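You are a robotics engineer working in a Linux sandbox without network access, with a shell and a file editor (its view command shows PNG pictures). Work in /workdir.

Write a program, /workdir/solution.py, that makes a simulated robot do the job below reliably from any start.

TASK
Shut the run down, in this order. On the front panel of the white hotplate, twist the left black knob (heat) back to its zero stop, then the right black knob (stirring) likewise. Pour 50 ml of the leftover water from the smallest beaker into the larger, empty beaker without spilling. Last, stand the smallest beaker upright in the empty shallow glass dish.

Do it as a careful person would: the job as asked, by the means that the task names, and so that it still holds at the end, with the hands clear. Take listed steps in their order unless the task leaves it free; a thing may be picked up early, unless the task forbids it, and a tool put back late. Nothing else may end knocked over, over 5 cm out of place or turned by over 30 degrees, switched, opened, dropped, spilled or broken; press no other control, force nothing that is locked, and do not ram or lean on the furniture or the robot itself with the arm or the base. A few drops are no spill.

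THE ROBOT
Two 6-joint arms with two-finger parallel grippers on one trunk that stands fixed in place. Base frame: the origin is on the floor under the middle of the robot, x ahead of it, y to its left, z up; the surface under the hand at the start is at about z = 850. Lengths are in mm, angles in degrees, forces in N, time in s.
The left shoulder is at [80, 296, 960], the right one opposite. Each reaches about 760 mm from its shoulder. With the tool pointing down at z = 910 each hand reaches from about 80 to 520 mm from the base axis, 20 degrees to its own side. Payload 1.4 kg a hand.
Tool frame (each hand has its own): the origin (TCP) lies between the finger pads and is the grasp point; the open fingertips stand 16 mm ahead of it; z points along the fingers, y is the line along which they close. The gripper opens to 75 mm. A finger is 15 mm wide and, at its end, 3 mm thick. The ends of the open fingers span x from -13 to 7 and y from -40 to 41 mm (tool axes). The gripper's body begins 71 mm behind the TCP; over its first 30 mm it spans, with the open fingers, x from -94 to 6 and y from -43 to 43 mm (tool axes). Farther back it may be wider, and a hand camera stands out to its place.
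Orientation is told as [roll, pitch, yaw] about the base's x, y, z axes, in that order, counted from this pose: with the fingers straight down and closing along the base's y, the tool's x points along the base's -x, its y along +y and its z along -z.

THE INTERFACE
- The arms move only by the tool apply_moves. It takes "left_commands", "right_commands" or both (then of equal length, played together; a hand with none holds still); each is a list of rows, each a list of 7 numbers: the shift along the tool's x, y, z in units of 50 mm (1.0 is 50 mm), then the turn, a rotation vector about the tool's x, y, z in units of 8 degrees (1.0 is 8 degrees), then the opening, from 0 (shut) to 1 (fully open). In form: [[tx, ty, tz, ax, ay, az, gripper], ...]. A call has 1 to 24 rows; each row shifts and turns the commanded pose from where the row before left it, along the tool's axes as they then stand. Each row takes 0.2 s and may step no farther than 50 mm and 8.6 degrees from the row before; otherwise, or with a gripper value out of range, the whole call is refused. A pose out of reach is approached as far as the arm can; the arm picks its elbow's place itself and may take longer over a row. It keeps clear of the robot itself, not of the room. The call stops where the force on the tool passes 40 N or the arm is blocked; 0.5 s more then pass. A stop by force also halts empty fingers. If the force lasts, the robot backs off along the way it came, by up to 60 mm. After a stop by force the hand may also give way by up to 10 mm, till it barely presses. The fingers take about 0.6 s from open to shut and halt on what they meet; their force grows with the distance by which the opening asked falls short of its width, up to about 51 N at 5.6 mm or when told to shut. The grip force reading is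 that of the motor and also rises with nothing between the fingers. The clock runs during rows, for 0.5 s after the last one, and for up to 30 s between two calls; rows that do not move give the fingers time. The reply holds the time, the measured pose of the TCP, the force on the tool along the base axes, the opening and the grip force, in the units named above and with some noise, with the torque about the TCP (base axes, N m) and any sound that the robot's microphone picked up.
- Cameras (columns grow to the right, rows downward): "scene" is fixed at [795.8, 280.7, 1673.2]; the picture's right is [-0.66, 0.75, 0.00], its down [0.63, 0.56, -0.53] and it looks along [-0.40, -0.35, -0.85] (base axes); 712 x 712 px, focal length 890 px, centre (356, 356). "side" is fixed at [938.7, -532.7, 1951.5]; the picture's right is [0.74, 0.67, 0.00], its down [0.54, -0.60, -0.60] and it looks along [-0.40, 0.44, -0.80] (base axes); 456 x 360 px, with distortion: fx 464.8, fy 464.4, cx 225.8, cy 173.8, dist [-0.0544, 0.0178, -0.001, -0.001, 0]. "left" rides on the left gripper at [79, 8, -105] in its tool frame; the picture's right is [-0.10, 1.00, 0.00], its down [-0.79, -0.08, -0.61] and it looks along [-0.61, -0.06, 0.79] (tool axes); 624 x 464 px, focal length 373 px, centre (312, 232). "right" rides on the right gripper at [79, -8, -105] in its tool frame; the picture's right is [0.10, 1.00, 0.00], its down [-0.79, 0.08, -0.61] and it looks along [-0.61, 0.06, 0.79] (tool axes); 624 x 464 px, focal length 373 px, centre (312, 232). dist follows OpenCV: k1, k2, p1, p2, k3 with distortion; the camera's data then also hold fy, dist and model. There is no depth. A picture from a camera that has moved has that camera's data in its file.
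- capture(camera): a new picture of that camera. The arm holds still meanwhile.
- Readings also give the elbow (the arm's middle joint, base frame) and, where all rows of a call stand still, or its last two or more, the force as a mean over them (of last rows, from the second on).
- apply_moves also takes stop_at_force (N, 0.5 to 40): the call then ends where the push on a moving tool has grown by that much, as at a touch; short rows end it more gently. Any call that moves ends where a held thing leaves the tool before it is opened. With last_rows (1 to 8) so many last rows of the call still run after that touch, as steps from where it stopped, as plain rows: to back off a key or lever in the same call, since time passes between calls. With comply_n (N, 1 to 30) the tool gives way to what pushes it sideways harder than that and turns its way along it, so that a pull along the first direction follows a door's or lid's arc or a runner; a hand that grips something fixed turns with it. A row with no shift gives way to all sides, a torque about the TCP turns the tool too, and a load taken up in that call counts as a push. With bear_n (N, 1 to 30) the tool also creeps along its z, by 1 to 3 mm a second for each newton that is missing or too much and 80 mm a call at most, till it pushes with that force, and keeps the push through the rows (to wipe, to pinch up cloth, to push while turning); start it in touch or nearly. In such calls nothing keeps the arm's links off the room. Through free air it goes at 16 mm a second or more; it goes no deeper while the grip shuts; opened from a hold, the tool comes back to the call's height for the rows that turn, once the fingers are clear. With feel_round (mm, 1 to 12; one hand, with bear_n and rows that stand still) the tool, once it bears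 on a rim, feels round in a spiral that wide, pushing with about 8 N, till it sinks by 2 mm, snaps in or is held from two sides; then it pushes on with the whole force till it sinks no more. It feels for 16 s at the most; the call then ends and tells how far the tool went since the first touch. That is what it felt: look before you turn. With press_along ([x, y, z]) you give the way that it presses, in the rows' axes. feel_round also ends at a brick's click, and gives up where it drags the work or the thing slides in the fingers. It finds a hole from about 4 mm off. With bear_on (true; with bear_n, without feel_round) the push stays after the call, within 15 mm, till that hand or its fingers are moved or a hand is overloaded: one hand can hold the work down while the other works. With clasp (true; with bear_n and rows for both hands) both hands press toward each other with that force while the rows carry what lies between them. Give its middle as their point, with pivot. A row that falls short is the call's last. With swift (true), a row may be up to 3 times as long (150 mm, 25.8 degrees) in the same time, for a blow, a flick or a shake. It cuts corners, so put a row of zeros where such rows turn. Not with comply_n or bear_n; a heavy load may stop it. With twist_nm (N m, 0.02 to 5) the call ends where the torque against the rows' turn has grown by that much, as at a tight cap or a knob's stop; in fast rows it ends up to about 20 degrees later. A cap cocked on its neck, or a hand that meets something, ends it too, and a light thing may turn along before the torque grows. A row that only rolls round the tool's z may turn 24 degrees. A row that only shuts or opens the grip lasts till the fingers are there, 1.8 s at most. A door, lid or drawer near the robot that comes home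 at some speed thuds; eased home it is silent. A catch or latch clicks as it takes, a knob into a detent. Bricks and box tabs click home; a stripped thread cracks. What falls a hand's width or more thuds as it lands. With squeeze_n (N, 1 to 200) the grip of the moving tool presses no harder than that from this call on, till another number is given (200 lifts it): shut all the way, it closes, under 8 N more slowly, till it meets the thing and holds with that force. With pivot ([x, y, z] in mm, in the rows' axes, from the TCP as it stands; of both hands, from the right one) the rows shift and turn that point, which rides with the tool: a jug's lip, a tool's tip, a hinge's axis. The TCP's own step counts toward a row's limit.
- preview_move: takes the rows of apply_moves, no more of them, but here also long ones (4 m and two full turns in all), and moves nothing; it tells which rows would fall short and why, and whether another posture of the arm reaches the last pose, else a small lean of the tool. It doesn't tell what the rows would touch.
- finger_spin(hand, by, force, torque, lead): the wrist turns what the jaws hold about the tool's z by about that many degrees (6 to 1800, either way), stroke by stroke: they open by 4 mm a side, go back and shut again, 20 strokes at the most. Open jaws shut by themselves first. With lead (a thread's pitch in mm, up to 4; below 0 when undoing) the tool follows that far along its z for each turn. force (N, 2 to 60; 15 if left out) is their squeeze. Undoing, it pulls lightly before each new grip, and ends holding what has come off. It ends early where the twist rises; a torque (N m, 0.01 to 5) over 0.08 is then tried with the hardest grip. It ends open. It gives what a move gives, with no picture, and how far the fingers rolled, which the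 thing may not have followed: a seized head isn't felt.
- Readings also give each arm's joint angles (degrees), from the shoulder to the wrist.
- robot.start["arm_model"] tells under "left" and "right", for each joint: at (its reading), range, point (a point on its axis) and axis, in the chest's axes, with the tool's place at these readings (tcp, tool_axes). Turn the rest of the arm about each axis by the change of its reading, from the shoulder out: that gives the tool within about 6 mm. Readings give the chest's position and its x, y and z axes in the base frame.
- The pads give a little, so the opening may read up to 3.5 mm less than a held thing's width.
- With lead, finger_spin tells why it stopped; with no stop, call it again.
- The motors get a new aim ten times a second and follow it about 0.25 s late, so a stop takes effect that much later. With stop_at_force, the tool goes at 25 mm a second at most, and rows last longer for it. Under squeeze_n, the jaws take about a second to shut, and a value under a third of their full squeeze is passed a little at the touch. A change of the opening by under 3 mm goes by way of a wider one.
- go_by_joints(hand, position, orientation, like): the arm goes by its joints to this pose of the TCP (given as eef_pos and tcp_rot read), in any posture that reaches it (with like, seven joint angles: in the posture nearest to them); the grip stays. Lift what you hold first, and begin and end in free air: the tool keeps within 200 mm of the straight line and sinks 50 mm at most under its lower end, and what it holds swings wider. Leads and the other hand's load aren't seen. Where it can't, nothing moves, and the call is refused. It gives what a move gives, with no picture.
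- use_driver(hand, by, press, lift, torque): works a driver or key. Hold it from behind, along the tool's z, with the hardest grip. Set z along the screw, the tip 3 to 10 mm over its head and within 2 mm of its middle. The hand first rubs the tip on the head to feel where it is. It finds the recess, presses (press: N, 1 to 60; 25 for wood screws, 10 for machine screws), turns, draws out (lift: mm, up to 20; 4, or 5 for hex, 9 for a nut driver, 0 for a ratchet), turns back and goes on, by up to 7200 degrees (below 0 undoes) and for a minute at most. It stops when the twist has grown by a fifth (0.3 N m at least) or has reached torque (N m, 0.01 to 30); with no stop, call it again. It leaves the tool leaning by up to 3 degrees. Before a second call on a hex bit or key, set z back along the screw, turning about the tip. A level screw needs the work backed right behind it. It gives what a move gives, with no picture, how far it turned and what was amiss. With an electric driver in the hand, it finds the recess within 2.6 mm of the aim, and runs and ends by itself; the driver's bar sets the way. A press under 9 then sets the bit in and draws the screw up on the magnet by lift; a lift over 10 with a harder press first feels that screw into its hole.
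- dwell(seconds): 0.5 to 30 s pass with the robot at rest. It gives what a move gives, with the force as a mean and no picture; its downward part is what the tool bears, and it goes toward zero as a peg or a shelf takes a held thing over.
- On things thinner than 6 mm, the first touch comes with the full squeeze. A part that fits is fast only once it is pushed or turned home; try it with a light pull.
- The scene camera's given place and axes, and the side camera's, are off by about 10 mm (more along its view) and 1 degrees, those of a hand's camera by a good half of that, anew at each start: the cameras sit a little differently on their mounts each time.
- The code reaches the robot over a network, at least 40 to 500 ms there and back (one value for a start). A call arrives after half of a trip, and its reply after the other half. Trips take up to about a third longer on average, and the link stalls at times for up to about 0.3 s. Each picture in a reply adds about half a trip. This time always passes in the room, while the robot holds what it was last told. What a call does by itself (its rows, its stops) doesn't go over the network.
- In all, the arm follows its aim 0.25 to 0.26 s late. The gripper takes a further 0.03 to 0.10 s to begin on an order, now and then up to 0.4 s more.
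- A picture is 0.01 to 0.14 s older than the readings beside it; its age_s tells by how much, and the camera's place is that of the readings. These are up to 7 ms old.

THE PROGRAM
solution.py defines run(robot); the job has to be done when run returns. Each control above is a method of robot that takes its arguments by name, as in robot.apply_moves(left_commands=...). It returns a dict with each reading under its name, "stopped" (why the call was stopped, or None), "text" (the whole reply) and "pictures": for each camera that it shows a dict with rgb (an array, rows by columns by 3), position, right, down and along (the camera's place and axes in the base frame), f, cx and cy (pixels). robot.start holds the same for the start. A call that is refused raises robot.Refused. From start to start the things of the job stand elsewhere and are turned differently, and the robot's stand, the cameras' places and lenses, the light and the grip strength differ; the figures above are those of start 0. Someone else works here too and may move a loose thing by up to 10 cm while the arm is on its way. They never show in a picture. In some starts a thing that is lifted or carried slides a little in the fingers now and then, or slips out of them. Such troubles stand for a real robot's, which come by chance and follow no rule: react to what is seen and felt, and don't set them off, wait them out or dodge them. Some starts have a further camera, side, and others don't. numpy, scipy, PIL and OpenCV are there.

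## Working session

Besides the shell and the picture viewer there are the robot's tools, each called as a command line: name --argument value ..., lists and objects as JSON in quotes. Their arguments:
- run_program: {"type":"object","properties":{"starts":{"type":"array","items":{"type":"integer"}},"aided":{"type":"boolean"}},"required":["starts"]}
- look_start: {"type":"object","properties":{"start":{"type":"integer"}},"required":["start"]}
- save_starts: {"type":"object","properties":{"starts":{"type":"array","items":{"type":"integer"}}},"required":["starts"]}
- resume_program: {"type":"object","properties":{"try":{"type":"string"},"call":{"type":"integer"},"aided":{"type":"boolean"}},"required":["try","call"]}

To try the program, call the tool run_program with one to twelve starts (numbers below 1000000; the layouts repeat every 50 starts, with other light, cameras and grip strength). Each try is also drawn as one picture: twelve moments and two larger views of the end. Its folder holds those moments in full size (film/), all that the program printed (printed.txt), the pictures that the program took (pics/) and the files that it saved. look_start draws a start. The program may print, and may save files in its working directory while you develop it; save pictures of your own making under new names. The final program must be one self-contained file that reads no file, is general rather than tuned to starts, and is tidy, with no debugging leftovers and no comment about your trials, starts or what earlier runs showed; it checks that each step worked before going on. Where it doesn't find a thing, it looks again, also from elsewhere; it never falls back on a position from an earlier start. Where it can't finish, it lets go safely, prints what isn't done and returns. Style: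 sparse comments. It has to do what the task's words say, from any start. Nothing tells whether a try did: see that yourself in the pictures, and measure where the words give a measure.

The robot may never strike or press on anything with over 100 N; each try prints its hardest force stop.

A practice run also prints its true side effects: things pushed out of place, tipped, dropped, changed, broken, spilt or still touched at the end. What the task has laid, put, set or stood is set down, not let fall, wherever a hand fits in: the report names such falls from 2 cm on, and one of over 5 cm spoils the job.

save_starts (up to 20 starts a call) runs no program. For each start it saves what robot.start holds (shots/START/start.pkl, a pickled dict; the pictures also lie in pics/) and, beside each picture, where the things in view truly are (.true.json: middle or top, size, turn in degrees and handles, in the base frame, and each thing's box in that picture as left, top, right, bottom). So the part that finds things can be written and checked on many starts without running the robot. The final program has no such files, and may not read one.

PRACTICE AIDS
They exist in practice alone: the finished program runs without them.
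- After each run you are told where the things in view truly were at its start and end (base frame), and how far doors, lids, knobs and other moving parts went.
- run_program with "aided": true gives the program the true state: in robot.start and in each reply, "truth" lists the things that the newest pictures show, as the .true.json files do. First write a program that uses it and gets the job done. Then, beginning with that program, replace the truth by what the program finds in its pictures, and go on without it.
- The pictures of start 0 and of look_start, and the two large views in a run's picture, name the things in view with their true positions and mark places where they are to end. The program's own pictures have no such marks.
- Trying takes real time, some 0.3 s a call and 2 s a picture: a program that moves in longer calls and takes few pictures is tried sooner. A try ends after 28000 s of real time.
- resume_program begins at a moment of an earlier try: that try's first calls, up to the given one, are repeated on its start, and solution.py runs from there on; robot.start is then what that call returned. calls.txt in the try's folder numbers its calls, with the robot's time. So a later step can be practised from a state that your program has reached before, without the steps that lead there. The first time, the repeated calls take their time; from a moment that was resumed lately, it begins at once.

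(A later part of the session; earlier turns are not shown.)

View /workdir/dev/mont0.png

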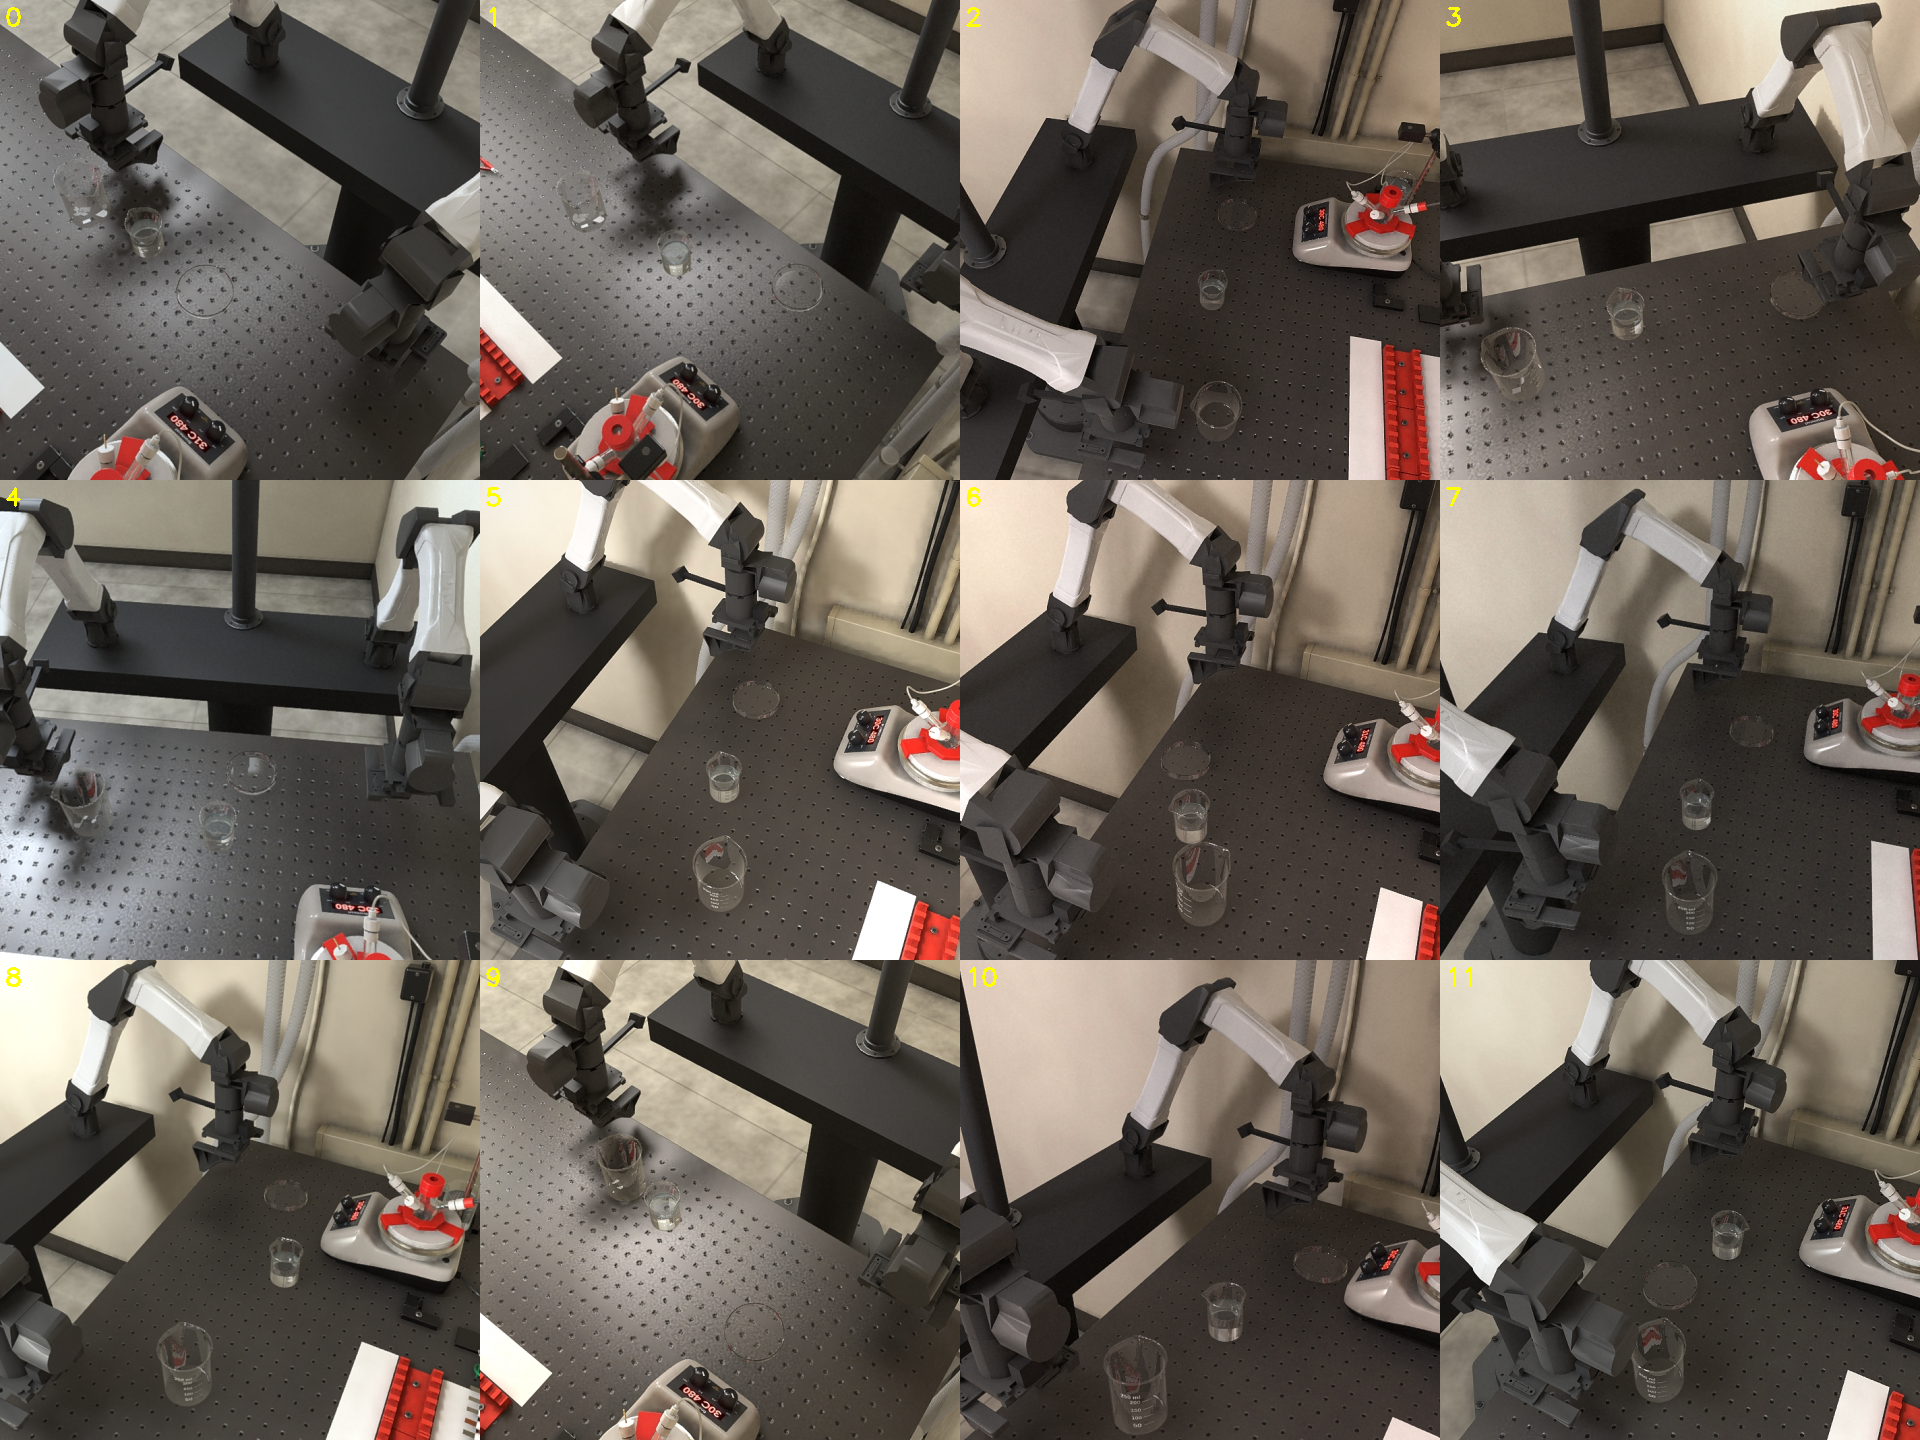

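View /workdir/dev/mont12.png

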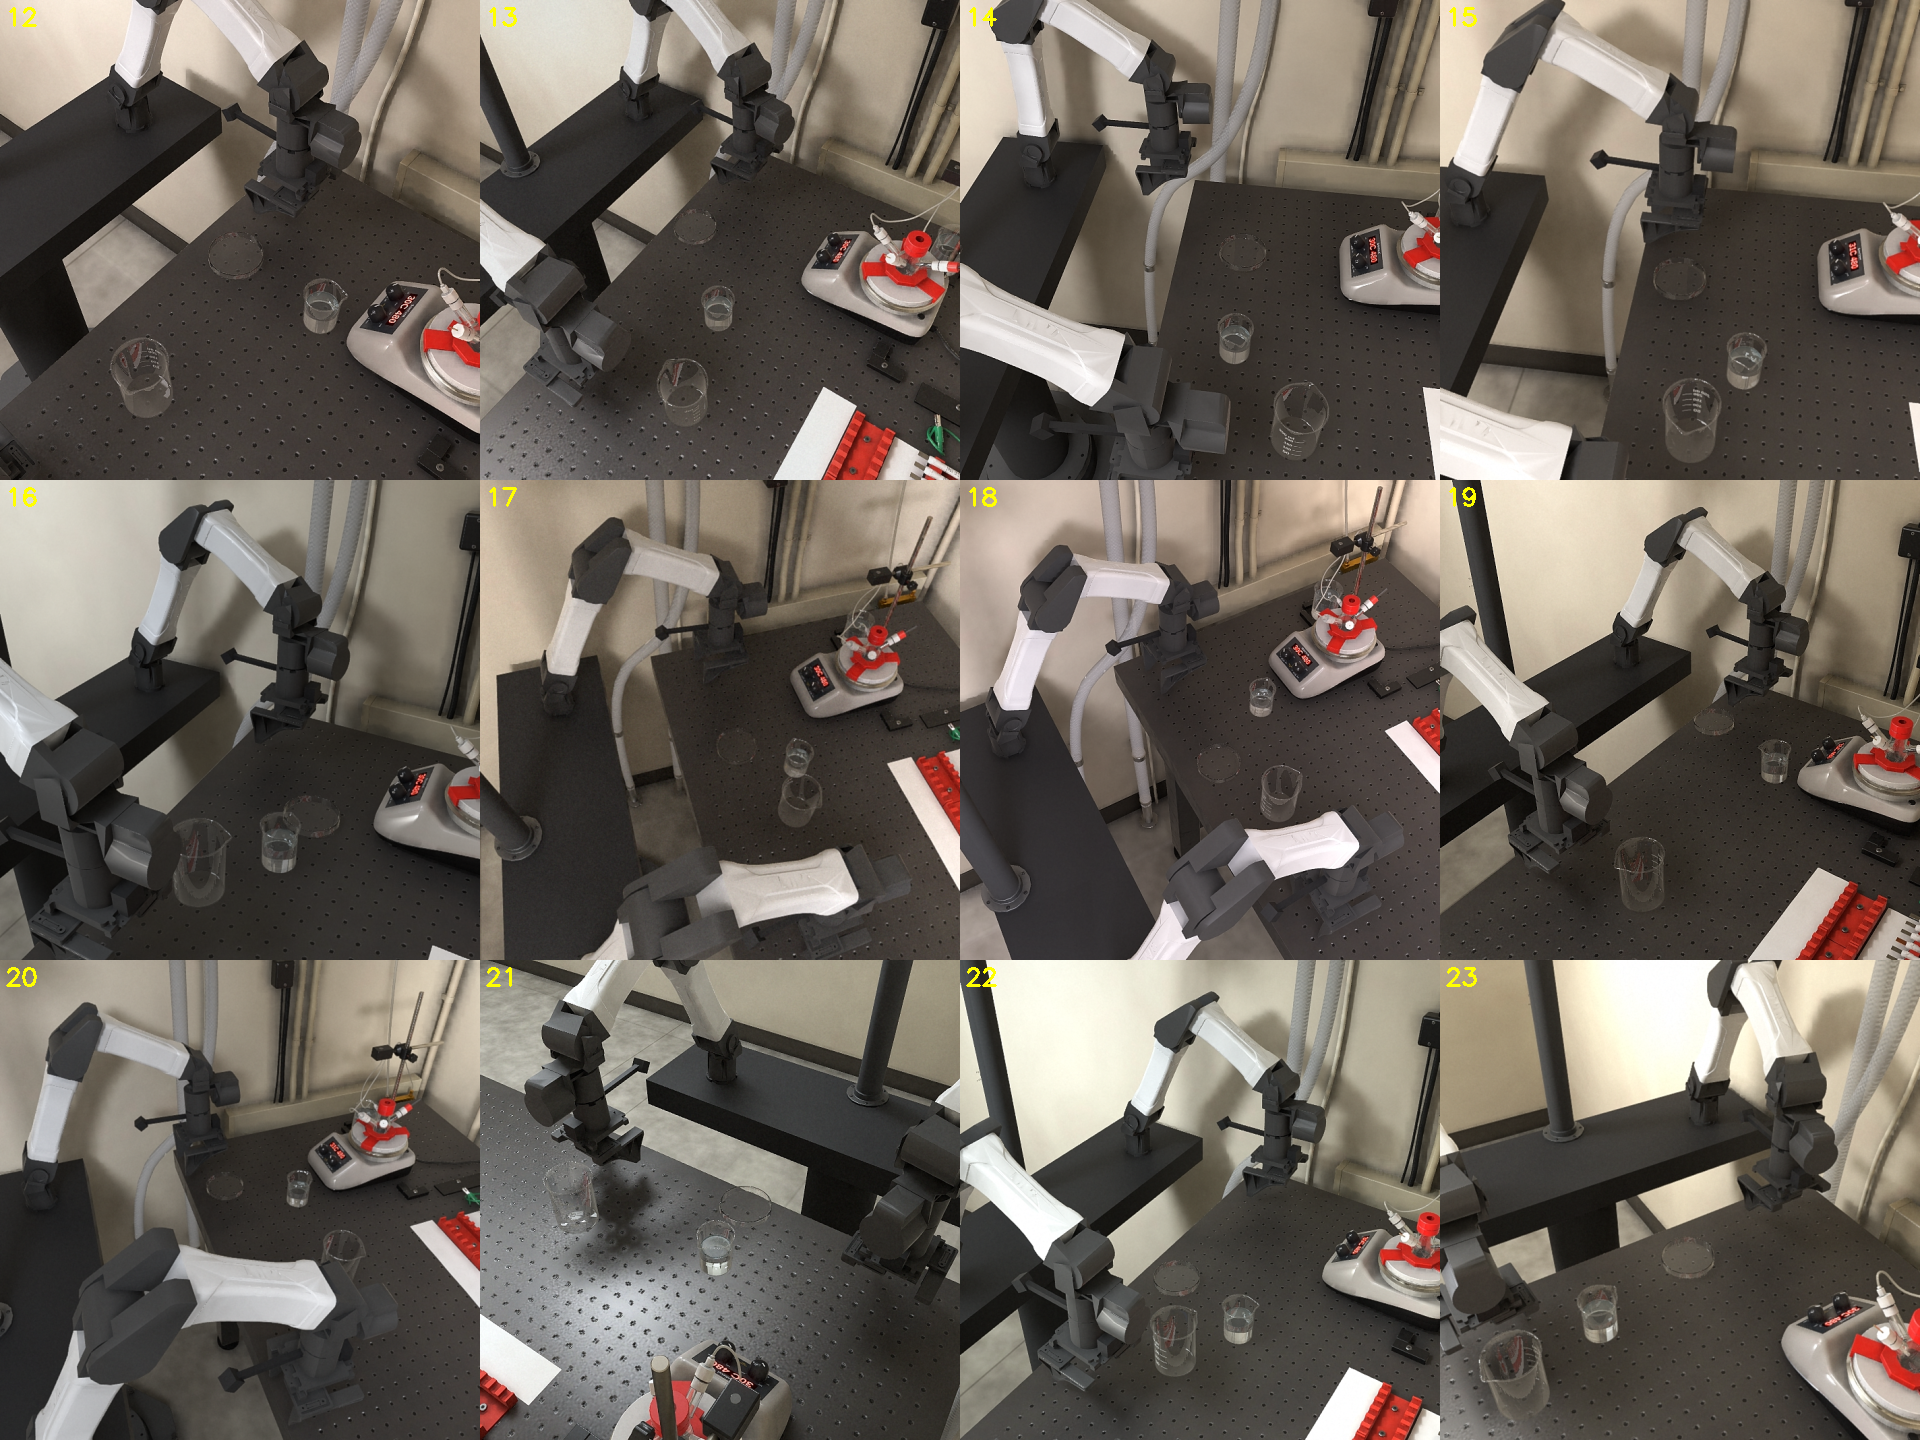

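```bash
cd /workdir; cat > dev/crop.py <<'E'
import pickle,numpy as np,cv2,sys,json
def crops(name,starts,sz=300,cam='scene'):
    out=[]
    for s in starts:
        d=pickle.load(open(f'shots/{s}/start.pkl','rb'))
        T={t['name']:t for t in json.load(open(f'shots/{s}/pics/000_{cam}.true.json'))['things']}
        b=T[name]['box']; cx,cy=(b[0]+b[2])/2,(b[1]+b[3])/2; r=int(max(b[2]-b[0],b[3]-b[1])*(0.6 if 'knob' not in name else 2.0))
        im=cv2.getRectSubPix(d['pictures'][cam]['rgb'],(2*r,2*r),(cx,cy))
        im=cv2.resize(im,(sz,sz),interpolation=cv2.INTER_CUBIC)
        cv2.putText(im,str(s),(5,20),0,0.6,(255,255,0),1)
        out.append(im)
    return np.hstack(out)
S=[0,5,10,12,16,31]
M=np.vstack([crops(n,S) for n in ['small beaker','medium beaker','petri dish','heat knob']])
cv2.imwrite('dev/c.png',M[:,:,::-1])
E
python3 dev/crop.py
```

```text
(no output)
```

View /workdir/dev/c.png

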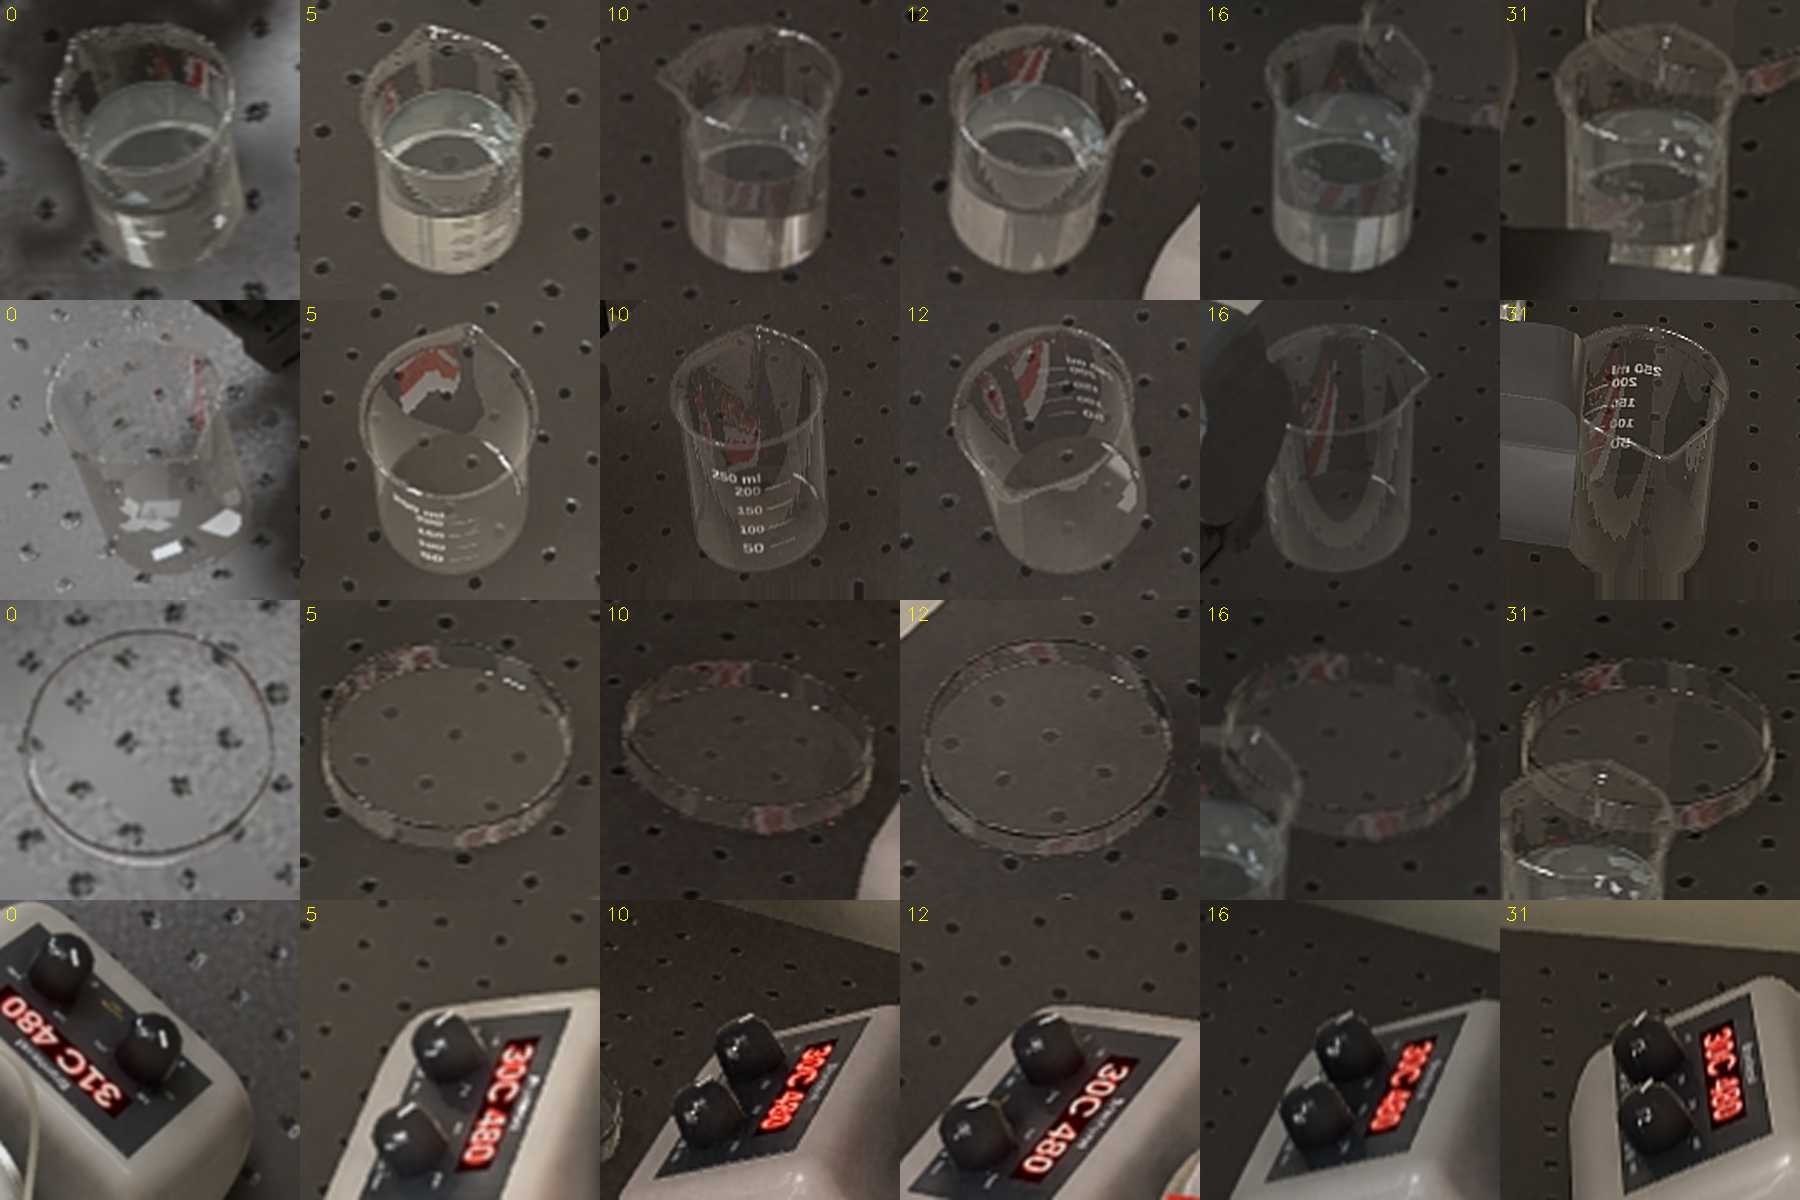

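```bash
cd /workdir; pip list 2>/dev/null | head -40; which gcc g++ cc; cat > solution.py <<'E'
import numpy as np, pickle, time
from scipy.spatial.transform import Rotation as Rot
R0=np.diag([-1.,1,-1])
def rot(rpy): return Rot.from_euler('xyz',rpy,degrees=True).as_matrix()@R0
def rows(p,R,p1,R1,g,step=30,ang=6):
    rv=Rot.from_matrix(R.T@R1).as_rotvec(degrees=True)
    n=int(max(1,np.ceil(np.linalg.norm(p1-p)/step),np.ceil(np.linalg.norm(rv)/ang)))
    out=[]
    for i in range(n):
        Ri=R@Rot.from_rotvec(rv*i/n,degrees=True).as_matrix()
        out.append(list(Ri.T@(p1-p)/n/50)+list(rv/n/8)+[g])
    return out
def run(robot):
    log=[]
    s=robot.start
    print(dir(robot))
    print(s.keys()); print(s.get('truth'))
    P={h:(np.array(s[h+'_eef_pos']),rot(s[h+'_tcp_rot'])) for h in('left','right')}
    def go(h,p,rpy,g=1):
        p=np.array(p,float);R=rot(rpy)
        t=time.time()
        r=robot.apply_moves(**{h+'_commands':rows(*P[h],p,R,g)})
        P[h]=(p,R)
        print('cmd',h,p,rpy,'->',r[h+'_eef_pos'],r[h+'_tcp_rot'],r[h+'_joint angles'],r[h+'_force'],r['clock'],r['stopped'],list(r['pictures']),round(time.time()-t,1))
        return r
    def cap(c):
        r=robot.capture(camera=c); log.append(r); return r
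    r=go('left',[390,220,1050],[0,0,0]); print(r['text']); print(r.keys())
    go('right',[390,-300,1050],[0,0,0])
    r=cap('left'); print(r['text']); print(r.keys()); print(r.get('truth'))
    cap('right');cap('scene')
    go('left',[480,130,1080],[0,-10,0]);cap('left')
    go('left',[480,0,1050],[0,0,-30]);cap('left')
    go('left',[590,138,1020],[0,-35,0]);cap('left')
    go('left',[630,138,970],[0,-35,0]);cap('left');cap('scene');cap('side')
    go('left',[590,138,1020],[0,-35,0])
    go('left',[400,220,1050],[0,0,0])
    go('right',[480,-200,1050],[0,0,20]);cap('right')
    go('right',[450,-178,980],[0,-45,20]);cap('right')
    go('right',[450,-178,930],[0,-50,20]);cap('right');cap('scene');cap('side')
    r=robot.preview_move(right_commands=[[0,0,10,0,0,0,1]]); print(r)
    r=robot.dwell(seconds=1); print(r['text'])
    pickle.dump(log,open('log.pkl','wb'))
E
```

```text
which: no gcc in (/usr/local/sbin:/usr/local/bin:/usr/sbin:/usr/bin:/sbin:/bin)
which: no g++ in (/usr/local/sbin:/usr/local/bin:/usr/sbin:/usr/bin:/sbin:/bin)
which: no cc in (/usr/local/sbin:/usr/local/bin:/usr/sbin:/usr/bin:/sbin:/bin)
```

run_program --starts '[0]' --aided true

```text
start 0: the program ran to its end; ended at 18 s after 27 calls; force stops 1, the hardest at 40 N; side effects: none; picture: runs/003_start0/film.png
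truly, at the start (base frame, mm): heat knob middle [664.0, 138.0, 922.0], turned to 90.0 degrees (shut 0.0, open 280.0); stirring speed knob middle [664.0, 92.0, 922.0], turned to 90.0 degrees (shut 0.0, open 280.0); small beaker middle [510.0, -155.0, 886.0], turned -95.0 degrees; medium beaker middle [529.0, -276.0, 898.0], turned 82.0 degrees; petri dish middle [511.0, -29.0, 857.0], turned 8.0 degrees; purge tube connector middle [732.0, 115.0, 1019.0], turned -90.0 degrees; hotplate stirrer middle [758.0, 115.0, 1051.0], turned -90.0 degrees; paper strip middle [798.0, -368.0, 850.0], its own corners [[768.0, -96.0, 850.0], [769.0, -640.0, 850.0], [827.0, -640.0, 850.0], [826.0, -96.0, 850.0]], 100% lying open; purge tube middle [765.0, 162.0, 1036.0]; cell stand middle [800.0, 118.0, 953.0], turned -90.0 degrees; glass cell middle [811.0, 108.0, 988.0], turned -90.0 degrees; vent tube middle [802.0, 198.0, 1028.0]; cell cap middle [798.0, 115.0, 1024.0], turned -90.0 degrees
truly, at the end (base frame, mm): heat knob middle [664.0, 138.0, 922.0], turned to 90.0 degrees (shut 0.0, open 280.0); stirring speed knob middle [664.0, 92.0, 922.0], turned to 90.0 degrees (shut 0.0, open 280.0); small beaker middle [510.0, -155.0, 886.0], turned -95.0 degrees; medium beaker middle [529.0, -276.0, 898.0], turned 82.0 degrees; petri dish middle [511.0, -29.0, 857.0], turned 8.0 degrees; paper strip middle [798.0, -368.0, 850.0], its own corners [[768.0, -96.0, 850.0], [769.0, -640.0, 850.0], [827.0, -640.0, 850.0], [826.0, -96.0, 850.0]], 100% lying open
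truly, parts that move: heat knob turns from 0 (shut) to 280 (open) degrees: 90 at the start, 90 to 90 on the way, 90 at the end; stirring speed knob turns from 0 (shut) to 280 (open) degrees: 90 at the start, 90 to 90 on the way, 90 at the end; boss head clamp slides from -40 (shut) to 60 (open) mm: -20 at the start, -20 to -20 on the way, -20 at the end; clamp thumb screw turns from 0 (shut) to 180 (open) degrees: 0 at the start, 0 to 0 on the way, 0 at the end
4.6] [2.7, -0.3, 1.6] 15.5 None [] 2.3
cmd right [ 450. -178.  930.] [0, -50, 20] -> [381.1, -255.4, 888.6] [0.9, -50.2, 2.5] [9.5, -13.5, 0.0, 151.0, -7.6, 94.5, 4.5] [-0.9, 0.2, 3.2] 16.5 None [] 1.0
{'stopped': None, 'text': 'right hand would fall short: row 1 (row 1: the arm is stretched; short by 55.0 mm and 0.0 degrees; no clear posture reaches the last pose from here)', 'right hand would fall short': 'row 1 (row 1: the arm is stretched; short by 55.0 mm and 0.0 degrees; no clear posture reaches the last pose from here)', 'truth': [{'name': 'heat knob', 'centre': [664.0, 138.0, 922.0], 'handles': [[663.0, 138.0, 924.0]], 'moves': 'turns', 'axis': [0.57, 0.0, -0.82], 'pivot': [669.0, 138.0, 915.0], 'now': 90.0, 'shut_open': [0.0, 280.0]}, {'name': 'stirring speed knob', 'centre': [664.0, 92.0, 922.0], 'handles': [[663.0, 92.0, 924.0]], 'moves': 'turns', 'axis': [0.57, 0.0, -0.82], 'pivot': [669.0, 92.0, 915.0], 'now': 90.0, 'shut_open': [0.0, 280.0]}, {'name': 'small beaker', 'centre': [510.0, -155.0, 886.0], 'size': [56.0, 54.0, 71.0], 'yaw': -95.0, 'tilt': 0, 'foot_top_z': [850.0, 921.0]}, {'name': 'medium beaker', 'centre': [529.0, -276.0, 898.0], 'size': [74.0, 72.0, 96.0], 'yaw': 82.0, 'tilt': 0, 'foot_top_z': [850.0, 946.0]}, {'name': 'petri dish', 'centre': [511.0, -29.0, 857.0], 'size': [88.0, 88.0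, 14.0], 'yaw': 8.0, 'tilt': 0, 'foot_top_z': [850.0, 864.0]}, {'name': 'paper strip', 'centre': [798.0, -368.0, 850.0], 'corners': [[827.0, -640.0, 850.0], [826.0, -96.0, 850.0], [768.0, -96.0, 850.0], [769.0, -640.0, 850.0]], 'top_z': 851.0, 'own_corners': [[768.0, -96.0, 850.0], [769.0, -640.0, 850.0], [827.0, -640.0, 850.0], [826.0, -96.0, 850.0]], 'lies_open': 1.0}], 'pictures': {}}
clock: 18.4
left_eef_pos: [236.1, 325.9, 1041.0]
left_tcp_rot: [-14.9, -6.2, 8.4]
left_force: [1.6, 0.7, -0.3]
left_mean force: [0.76, -0.46, -0.08]
left_wrist_torque: [0.01, -0.02, 0.03]
left_width: 75.0
left_grip_force: 0.1
left_joint angles: [-20.2, -13.0, 0.0, 102.5, 87.5, 74.1, -12.2]
left_elbow: [22.9, 286.0, 1217.2]
right_eef_pos: [380.9, -255.0, 888.3]
right_tcp_rot: [0.9, -50.2, 2.5]
right_force: [-0.4, -0.2, 3.4]
right_mean force: [-0.44, -0.5, 2.13]
right_wrist_torque: [0.03, 0.05, 0.02]
right_width: 75.0
right_grip_force: 0.1
right_joint angles: [9.6, -13.5, 0.0, 151.1, -7.6, 94.5, 4.5]
right_elbow: [18.9, -306.8, 1217.1]
chest position: [0.1, 0.0, 959.9]
chest axes: [[1.0, 0.0, 0.0], [0.0, 1.0, 0.0], [0.0, 0.0, 1.0]]
stops so far: 1, the hardest at 40 N
```

```bash
cd /workdir/runs/003_start0; ls -R . | head -70; cut -c1-420 printed.txt | head -90; cat calls.txt | cut -c1-200
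```

```text
.:
calls.txt
film
film.png
log.pkl
pics
printed.txt
solution.py

./film:
00_0s.png
01_4s.png
02_4s.png
03_9s.png
04_9s.png
05_9s.png
06_9s.png
07_15s.png
08_15s.png
09_17s.png
10_17s.png
11_18s.png

./pics:
000_left.json
000_left.png
000_right.json
000_right.png
000_scene.json
000_scene.png
000_side.json
000_side.png
003_left.json
003_left.png
004_right.json
004_right.png
005_scene.json
005_scene.png
007_left.json
007_left.png
009_left.json
009_left.png
011_left.json
011_left.png
014_left.json
014_left.png
015_scene.json
015_scene.png
016_side.json
016_side.png
020_right.json
020_right.png
023_right.json
023_right.png
025_right.json
025_right.png
026_scene.json
026_scene.png
027_side.json
027_side.png
['Refused', '__class__', '__delattr__', '__dict__', '__dir__', '__doc__', '__eq__', '__firstlineno__', '__format__', '__ge__', '__getattr__', '__getattribute__', '__getstate__', '__gt__', '__hash__', '__init__', '__init_subclass__', '__le__', '__lt__', '__module__', '__ne__', '__new__', '__reduce__', '__reduce_ex__', '__repr__', '__setattr__', '__sizeof__', '__static_attributes__', '__str__', '__subclasshook__', '__w
dict_keys(['stopped', 'text', 'clock', 'left_eef_pos', 'left_tcp_rot', 'left_force', 'left_wrist_torque', 'left_width', 'left_grip_force', 'left_joint angles', 'left_elbow', 'right_eef_pos', 'right_tcp_rot', 'right_force', 'right_wrist_torque', 'right_width', 'right_grip_force', 'right_joint angles', 'right_elbow', 'chest position', 'chest axes', 'truth', 'pictures', 'arm_model'])
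[{'name': 'heat knob', 'centre': [664.0, 138.0, 922.0], 'handles': [[663.0, 138.0, 924.0]], 'moves': 'turns', 'axis': [0.57, 0.0, -0.82], 'pivot': [669.0, 138.0, 915.0], 'now': 90.0, 'shut_open': [0.0, 280.0]}, {'name': 'stirring speed knob', 'centre': [664.0, 92.0, 922.0], 'handles': [[663.0, 92.0, 924.0]], 'moves': 'turns', 'axis': [0.57, 0.0, -0.82], 'pivot': [669.0, 92.0, 915.0], 'now': 90.0, 'shut_open': [0.0, 2
cmd left [ 390.  220. 1050.] [0, 0, 0] -> [388.3, 222.3, 1009.5] [-0.3, -0.3, -0.1] [11.7, 25.1, 0.0, 67.0, 87.6, 89.8, 11.6] [3.1, 0.4, 1.5] 1.7 None [] 5.8
clock: 1.7
left_eef_pos: [388.3, 222.3, 1009.5]
left_tcp_rot: [-0.3, -0.3, -0.1]
left_force: [3.1, 0.4, 1.5]
left_wrist_torque: [-0.02, -0.01, -0.06]
left_width: 75.0
left_grip_force: 0.0
left_joint angles: [11.7, 25.1, 0.0, 67.0, 87.6, 89.8, 11.6]
left_elbow: [189.0, 272.9, 1198.9]
left hand out of reach, approached as far as the arm can: row 5 (row 5: joint 4 at its end (1 is at the shoulder); short by 14.0 mm and 0.0 degrees)
right_eef_pos: [394.6, -298.5, 885.9]
right_tcp_rot: [0.0, 0.4, 0.6]
right_force: [-0.7, 1.0, -0.8]
right_wrist_torque: [0.0, -0.01, -0.03]
right_width: 75.0
right_grip_force: 0.2
right_joint angles: [0.3, 26.6, 0.0, 93.3, 60.5, 90.0, -0.3]
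right_elbow: [198.1, -299.0, 1196.0]
left joints allow a turn about the tool's z of: [130.0, -110.0]
chest position: [0.1, -0.1, 960.1]
chest axes: [[1.0, 0.0, 0.0], [0.0, 1.0, 0.0], [0.0, 0.0, 1.0]]
dict_keys(['stopped', 'text', 'clock', 'left_eef_pos', 'left_tcp_rot', 'left_force', 'left_wrist_torque', 'left_width', 'left_grip_force', 'left_joint angles', 'left_elbow', 'left hand out of reach, approached as far as the arm can', 'right_eef_pos', 'right_tcp_rot', 'right_force', 'right_wrist_torque', 'right_width', 'right_grip_force', 'right_joint angles', 'right_elbow', "left joints allow a turn about the tool's 
cmd right [ 390. -300. 1050.] [0, 0, 0] -> [390.4, -299.1, 1006.7] [0.0, 0.7, 0.3] [0.2, 24.4, 0.0, 68.9, 87.4, 90.0, -0.1] [-0.3, 0.7, -2.2] 3.3 None [] 4.3
taken
dict_keys(['stopped', 'text', 'taken', 'truth', 'pictures'])
[{'name': 'heat knob', 'centre': [664.0, 138.0, 922.0], 'handles': [[663.0, 138.0, 924.0]], 'moves': 'turns', 'axis': [0.57, 0.0, -0.82], 'pivot': [669.0, 138.0, 915.0], 'now': 90.0, 'shut_open': [0.0, 280.0]}, {'name': 'stirring speed knob', 'centre': [664.0, 92.0, 922.0], 'handles': [[663.0, 92.0, 924.0]], 'moves': 'turns', 'axis': [0.57, 0.0, -0.82], 'pivot': [669.0, 92.0, 915.0], 'now': 90.0, 'shut_open': [0.0, 2
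cmd left [ 480.  130. 1080.] [0, -10, 0] -> [398.4, 210.7, 1013.6] [-0.5, -1.9, -0.2] [13.1, 26.8, 0.0, 63.3, 87.9, 89.9, 12.9] [-6.4, 1.8, -4.9] 4.5 None [] 0.7
cmd left [ 480.    0. 1050.] [0, 0, -30] -> [398.5, 200.2, 1009.1] [-0.5, -1.4, -2.1] [14.8, 27.9, 0.0, 62.7, 87.9, 89.8, 12.7] [2.0, -0.6, 1.0] 5.6 None [] 1.1
cmd left [ 590.  138. 1020.] [0, -35, 0] -> [445.7, 263.9, 998.6] [-16.3, -35.6, 16.9] [1.5, -0.1, 0.0, 106.5, 35.1, 84.8, 14.9] [-1.5, -35.2, 8.0] 7.9 None [] 2.1
cmd left [630. 138. 970.] [0, -35, 0] -> [455.1, 253.3, 993.8] [-22.2, -34.7, 17.7] [0.5, 2.0, 0.0, 106.6, 32.4, 78.8, 15.1] [0.0, -3.1, -1.9] 8.9 stopped in row 3 (left hand): the force on the tool passed its limit at 40 N (the readings are from after the stop); the commanded pose is now the measured one [] 1.0
cmd left [ 590.  138. 1020.] [0, -35, 0] -> [410.5, 264.8, 1036.6] [-19.2, -35.2, 16.6] [-0.3, -7.5, 0.0, 105.3, 43.7, 80.6, 13.4] [-1.4, -1.1, -2.7] 10.5 None [] 1.3
cmd left [ 400.  220. 1050.] [0, 0, 0] -> [236.4, 325.9, 1040.6] [-14.9, -6.2, 8.4] [-20.2, -12.9, 0.0, 102.5, 87.5, 74.1, -12.2] [2.6, 1.2, 1.9] 12.5 None [] 2.0
cmd right [ 480. -200. 1050.] [0, 0, 20] -> [399.6, -286.5, 1006.6] [0.1, 0.2, 2.7] [2.3, 26.4, 0.0, 65.8, 87.9, 89.9, -0.4] [-6.3, -1.0, -3.5] 13.2 None [] 0.9
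cmd right [ 450. -178.  980.] [0, -45, 20] -> [380.6, -255.9, 936.0] [0.0, -44.7, 3.1] [9.5, -16.3, 0.0, 137.4, 14.4, 94.5, 4.6] [2.7, -0.3, 1.6] 15.5 None [] 2.3
cmd right [ 450. -178.  930.] [0, -50, 20] -> [381.1, -255.4, 888.6] [0.9, -50.2, 2.5] [9.5, -13.5, 0.0, 151.0, -7.6, 94.5, 4.5] [-0.9, 0.2, 3.2] 16.5 None [] 1.0
{'stopped': None, 'text': 'right hand would fall short: row 1 (row 1: the arm is stretched; short by 55.0 mm and 0.0 degrees; no clear posture reaches the last pose from here)', 'right hand would fall short': 'row 1 (row 1: the arm is stretched; short by 55.0 mm and 0.0 degrees; no clear posture reaches the last pose from here)', 'truth': [{'name': 'heat knob', 'centre': [664.0, 138.0, 922.0], 'handles': [[663.0, 138
clock: 18.4
left_eef_pos: [236.1, 325.9, 1041.0]
left_tcp_rot: [-14.9, -6.2, 8.4]
left_force: [1.6, 0.7, -0.3]
left_mean force: [0.76, -0.46, -0.08]
left_wrist_torque: [0.01, -0.02, 0.03]
left_width: 75.0
left_grip_force: 0.1
left_joint angles: [-20.2, -13.0, 0.0, 102.5, 87.5, 74.1, -12.2]
left_elbow: [22.9, 286.0, 1217.2]
right_eef_pos: [380.9, -255.0, 888.3]
right_tcp_rot: [0.9, -50.2, 2.5]
right_force: [-0.4, -0.2, 3.4]
right_mean force: [-0.44, -0.5, 2.13]
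right_wrist_torque: [0.03, 0.05, 0.02]
right_width: 75.0
right_grip_force: 0.1
right_joint angles: [9.6, -13.5, 0.0, 151.1, -7.6, 94.5, 4.5]
right_elbow: [18.9, -306.8, 1217.1]
chest position: [0.1, 0.0, 959.9]
chest axes: [[1.0, 0.0, 0.0], [0.0, 1.0, 0.0], [0.0, 0.0, 1.0]]
stops so far: 1, the hardest at 40 N
1 1.7 s apply_moves
2 3.3 s apply_moves
3 3.5 s capture
4 3.6 s capture
5 3.6 s capture
6 4.5 s apply_moves
7 4.5 s capture
8 5.6 s apply_moves
9 5.7 s capture
10 7.9 s apply_moves
11 7.9 s capture
12 8.9 s apply_moves
13 9.0 s capture
14 9.2 s capture
15 9.3 s capture
16 10.5 s apply_moves
17 12.5 s apply_moves
18 13.2 s apply_moves
19 13.3 s capture
20 15.5 s apply_moves
21 15.5 s capture
22 16.5 s apply_moves
23 16.6 s capture
24 16.7 s capture
25 16.8 s capture
26 16.9 s preview_move
27 18.4 s dwell
```

View /workdir/runs/003_start0/film.png

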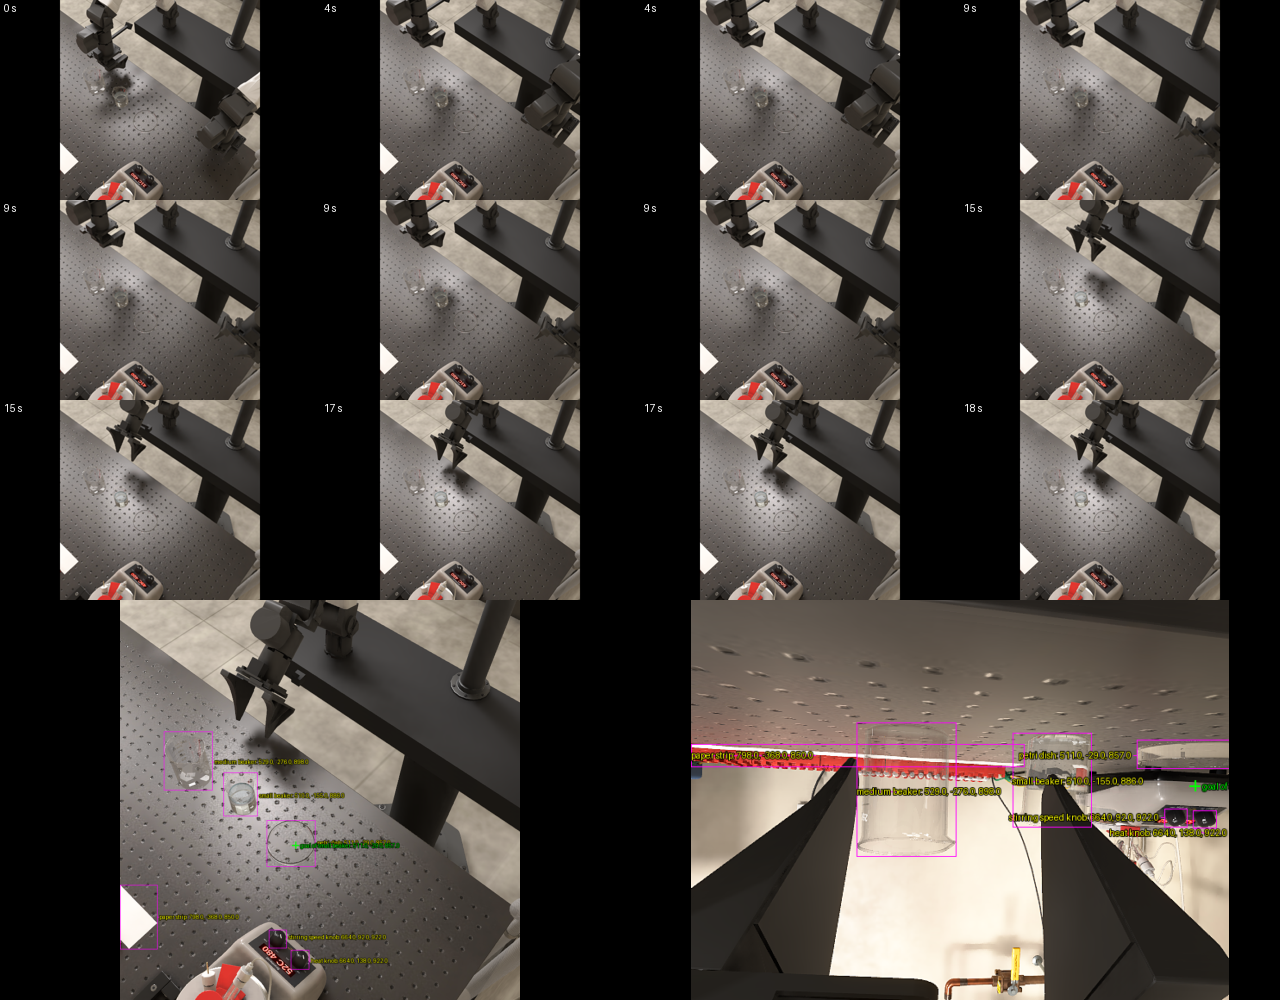

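```bash
cd /workdir; cat > dev/kin.py <<'E'
import numpy as np
from scipy.spatial.transform import Rotation as Rot

UP = np.array([0., 0., 1.])
DOWN_POSE = np.diag([-1., 1., -1.])

def unit(v):
    v = np.asarray(v, float)
    return v / np.linalg.norm(v, axis=-1, keepdims=True)

def turn(axis, deg):
    return Rot.from_rotvec(unit(axis) * np.radians(deg)).as_matrix()

def rotvec(R):
    return Rot.from_matrix(R).as_rotvec(degrees=True)

def from_rpy(rpy):
    return Rot.from_euler('xyz', rpy, degrees=True).as_matrix() @ DOWN_POSE

def to_rpy(R):
    return Rot.from_matrix(R @ DOWN_POSE).as_euler('xyz', degrees=True)

def aim(heading, dip, roll=0.):
    return turn(UP, heading) @ turn([0, 1, 0], dip - 90) @ DOWN_POSE @ turn(UP, roll)

def wrap(a):
    return (a + 180) % 360 - 180

class Kinematics:
    def __init__(self, model, chest):
        used = [i for i, a in enumerate(model['axis']) if np.any(a)]
        self.used = used
        self.at = np.array(model['at'])[used]
        self.range = np.array(model['range'])[used]
        self.axis = unit(np.array(model['axis'])[used])
        self.point = np.array(model['point'])[used] + chest
        self.tcp = np.array(model['tcp']) + chest
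        self.R = Rot.from_matrix(np.array(model['tool_axes']).T).as_matrix()
        P, A = self.point, self.axis
        s = np.linalg.lstsq(np.c_[A[4], -A[5]], P[5] - P[4], rcond=None)[0]
        wrist = P[5] + s[1] * A[5]
        self.wrist = self.R.T @ (wrist - self.tcp)
        out = np.cross(A[1], UP)
        chain = np.array([P[1], P[2], P[3], wrist]) - P[0] * [1, 1, 0]
        flat = np.c_[chain @ out, chain[:, 2]]
        self.shoulder = flat[0]
        self.link = np.linalg.norm(np.diff(flat, axis=0), axis=1)
        self.sign = np.ones(6)
        self.zero = np.zeros(6)
        self.sign[0] = np.sign(A[0, 2])
        self.sign[4] = np.sign(A[4] @ self.R[:, 0])
        self.sign[5] = np.sign(A[5] @ self.R[:, 2])
        self.zero = self.at - self.solve(self.tcp, self.R)[0]

    def forward(self, q):
        R, t = np.eye(3), np.zeros(3)
        for a, p, d in zip(self.axis, self.point, np.asarray(q) - self.at):
            S = turn(a, d)
            R, t = R @ S, R @ (p - S @ p) + t
        return R @ self.tcp + t, R @ self.R

    def solve(self, p, R):
        """Joint angles, margin to the limits (degrees) and the places of elbow, wrist pitch and wrist."""
        p, R = np.asarray(p, float), np.asarray(R)
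        w = p + R @ self.wrist
        rel = (w - self.point[0]) * [1, 1, 0]
        out = unit(rel)
        side = np.cross(UP, out)
        z = R[..., 2]
        lean = np.sum(z * side, -1)
        d = unit(z - lean[..., None] * side)
        v = w - self.link[2] * d
        origin = self.point[0] * [1, 1, 0] + out * self.shoulder[0] + UP * self.shoulder[1]
        r, h = np.sum((v - origin) * out, -1), (v - origin)[..., 2]
        a, b = self.link[:2]
        span = np.hypot(r, h)
        bend = np.arccos(np.clip((span ** 2 - a * a - b * b) / (2 * a * b), -1, 1))
        upper = np.arctan2(r, h) - np.arctan2(b * np.sin(bend), a + b * np.cos(bend))
        hand = np.arctan2(np.sum(d * out, -1), d[..., 2]) % (2 * np.pi)
        x0 = np.cross(side, d)
        roll = np.arctan2(np.sum(np.cross(x0, R[..., 0]) * z, -1), np.sum(x0 * R[..., 0], -1))
        q = np.degrees(np.stack([np.arctan2(out[..., 1], out[..., 0]), upper, bend, hand - upper - bend,
                                 -np.arcsin(np.clip(lean, -1, 1)), roll], -1)) * self.sign + self.zero
        margin = np.minimum(q - self.range[:, 0], self.range[:, 1] - q).min(-1)
        margin = np.minimum(margin, (a + b - span) * 1.0)
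        elbow = origin + a * (np.sin(upper)[..., None] * out + np.cos(upper)[..., None] * UP)
        return q, margin, (origin, elbow, v, w)
E
cat > dev/t1.py <<'E'
import sys; sys.path.insert(0,'dev')
from kin import *
import pickle
d=pickle.load(open('shots/0/start.pkl','rb'))
K={h:Kinematics(d['arm_model'][h],np.array(d['chest position'])) for h in('left','right')}
np.set_printoptions(precision=1,suppress=True,linewidth=150)
for h in K: print(K[h].link,K[h].wrist,K[h].zero,K[h].sign,K[h].shoulder)
for h,p,r,q in [('left',[445.7, 263.9, 998.6],[-16.3, -35.6, 16.9],[1.5, -0.1, 106.5, 35.1, 84.8, 14.9]),('left',[236.4, 325.9, 1040.6],[-14.9, -6.2, 8.4],[-20.2, -12.9, 102.5, 87.5, 74.1, -12.2]),('right',[381.1, -255.4, 888.6],[0.9, -50.2, 2.5],[9.5, -13.5, 151.0, -7.6, 94.5, 4.5])]:
    a,R=K[h].forward(q); print(a,to_rpy(R),p,r); print(K[h].solve(p,from_rpy(r))[:2],q)
print(to_rpy(aim(20,40)))
E
python3 dev/t1.py
```

```text
[264.  252.3  74. ] [ -44.    -0.1 -166.4] [ -0.    0.   13.7 -13.8  90.   -0. ] [-1.  1.  1.  1. -1. -1.] [ 20.  960.1]
[264.  252.2  74. ] [ -44.    -0.  -166.4] [  0.    0.   13.8 -13.8  90.    0. ] [1. 1. 1. 1. 1. 1.] [ 20.  960.1]
[446.  263.5 999.3] [-16.4 -35.7  16.9] [445.7, 263.9, 998.6] [-16.3, -35.6, 16.9]
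(array([  1.4,  -0.1, 106.6,  35.1,  84.8,  14.9]), np.float64(52.91400733285697)) [1.5, -0.1, 106.5, 35.1, 84.8, 14.9]
[ 236.6  325.8 1040.8] [-15.   -6.2   8.4] [236.4, 325.9, 1040.6] [-14.9, -6.2, 8.4]
(array([-20.2, -13. , 102.6,  87.4,  74.2, -12.2]), np.float64(0.5503042560473546)) [-20.2, -12.9, 102.5, 87.5, 74.1, -12.2]
[ 381.4 -256.   889. ] [  0.9 -50.2   2.5] [381.1, -255.4, 888.6] [0.9, -50.2, 2.5]
(array([  9.7, -13.5, 151.1,  -7.6,  94.6,   4.6]), np.float64(23.940947401107962)) [9.5, -13.5, 151.0, -7.6, 94.5, 4.5]
[  0. -50.  20.]
```

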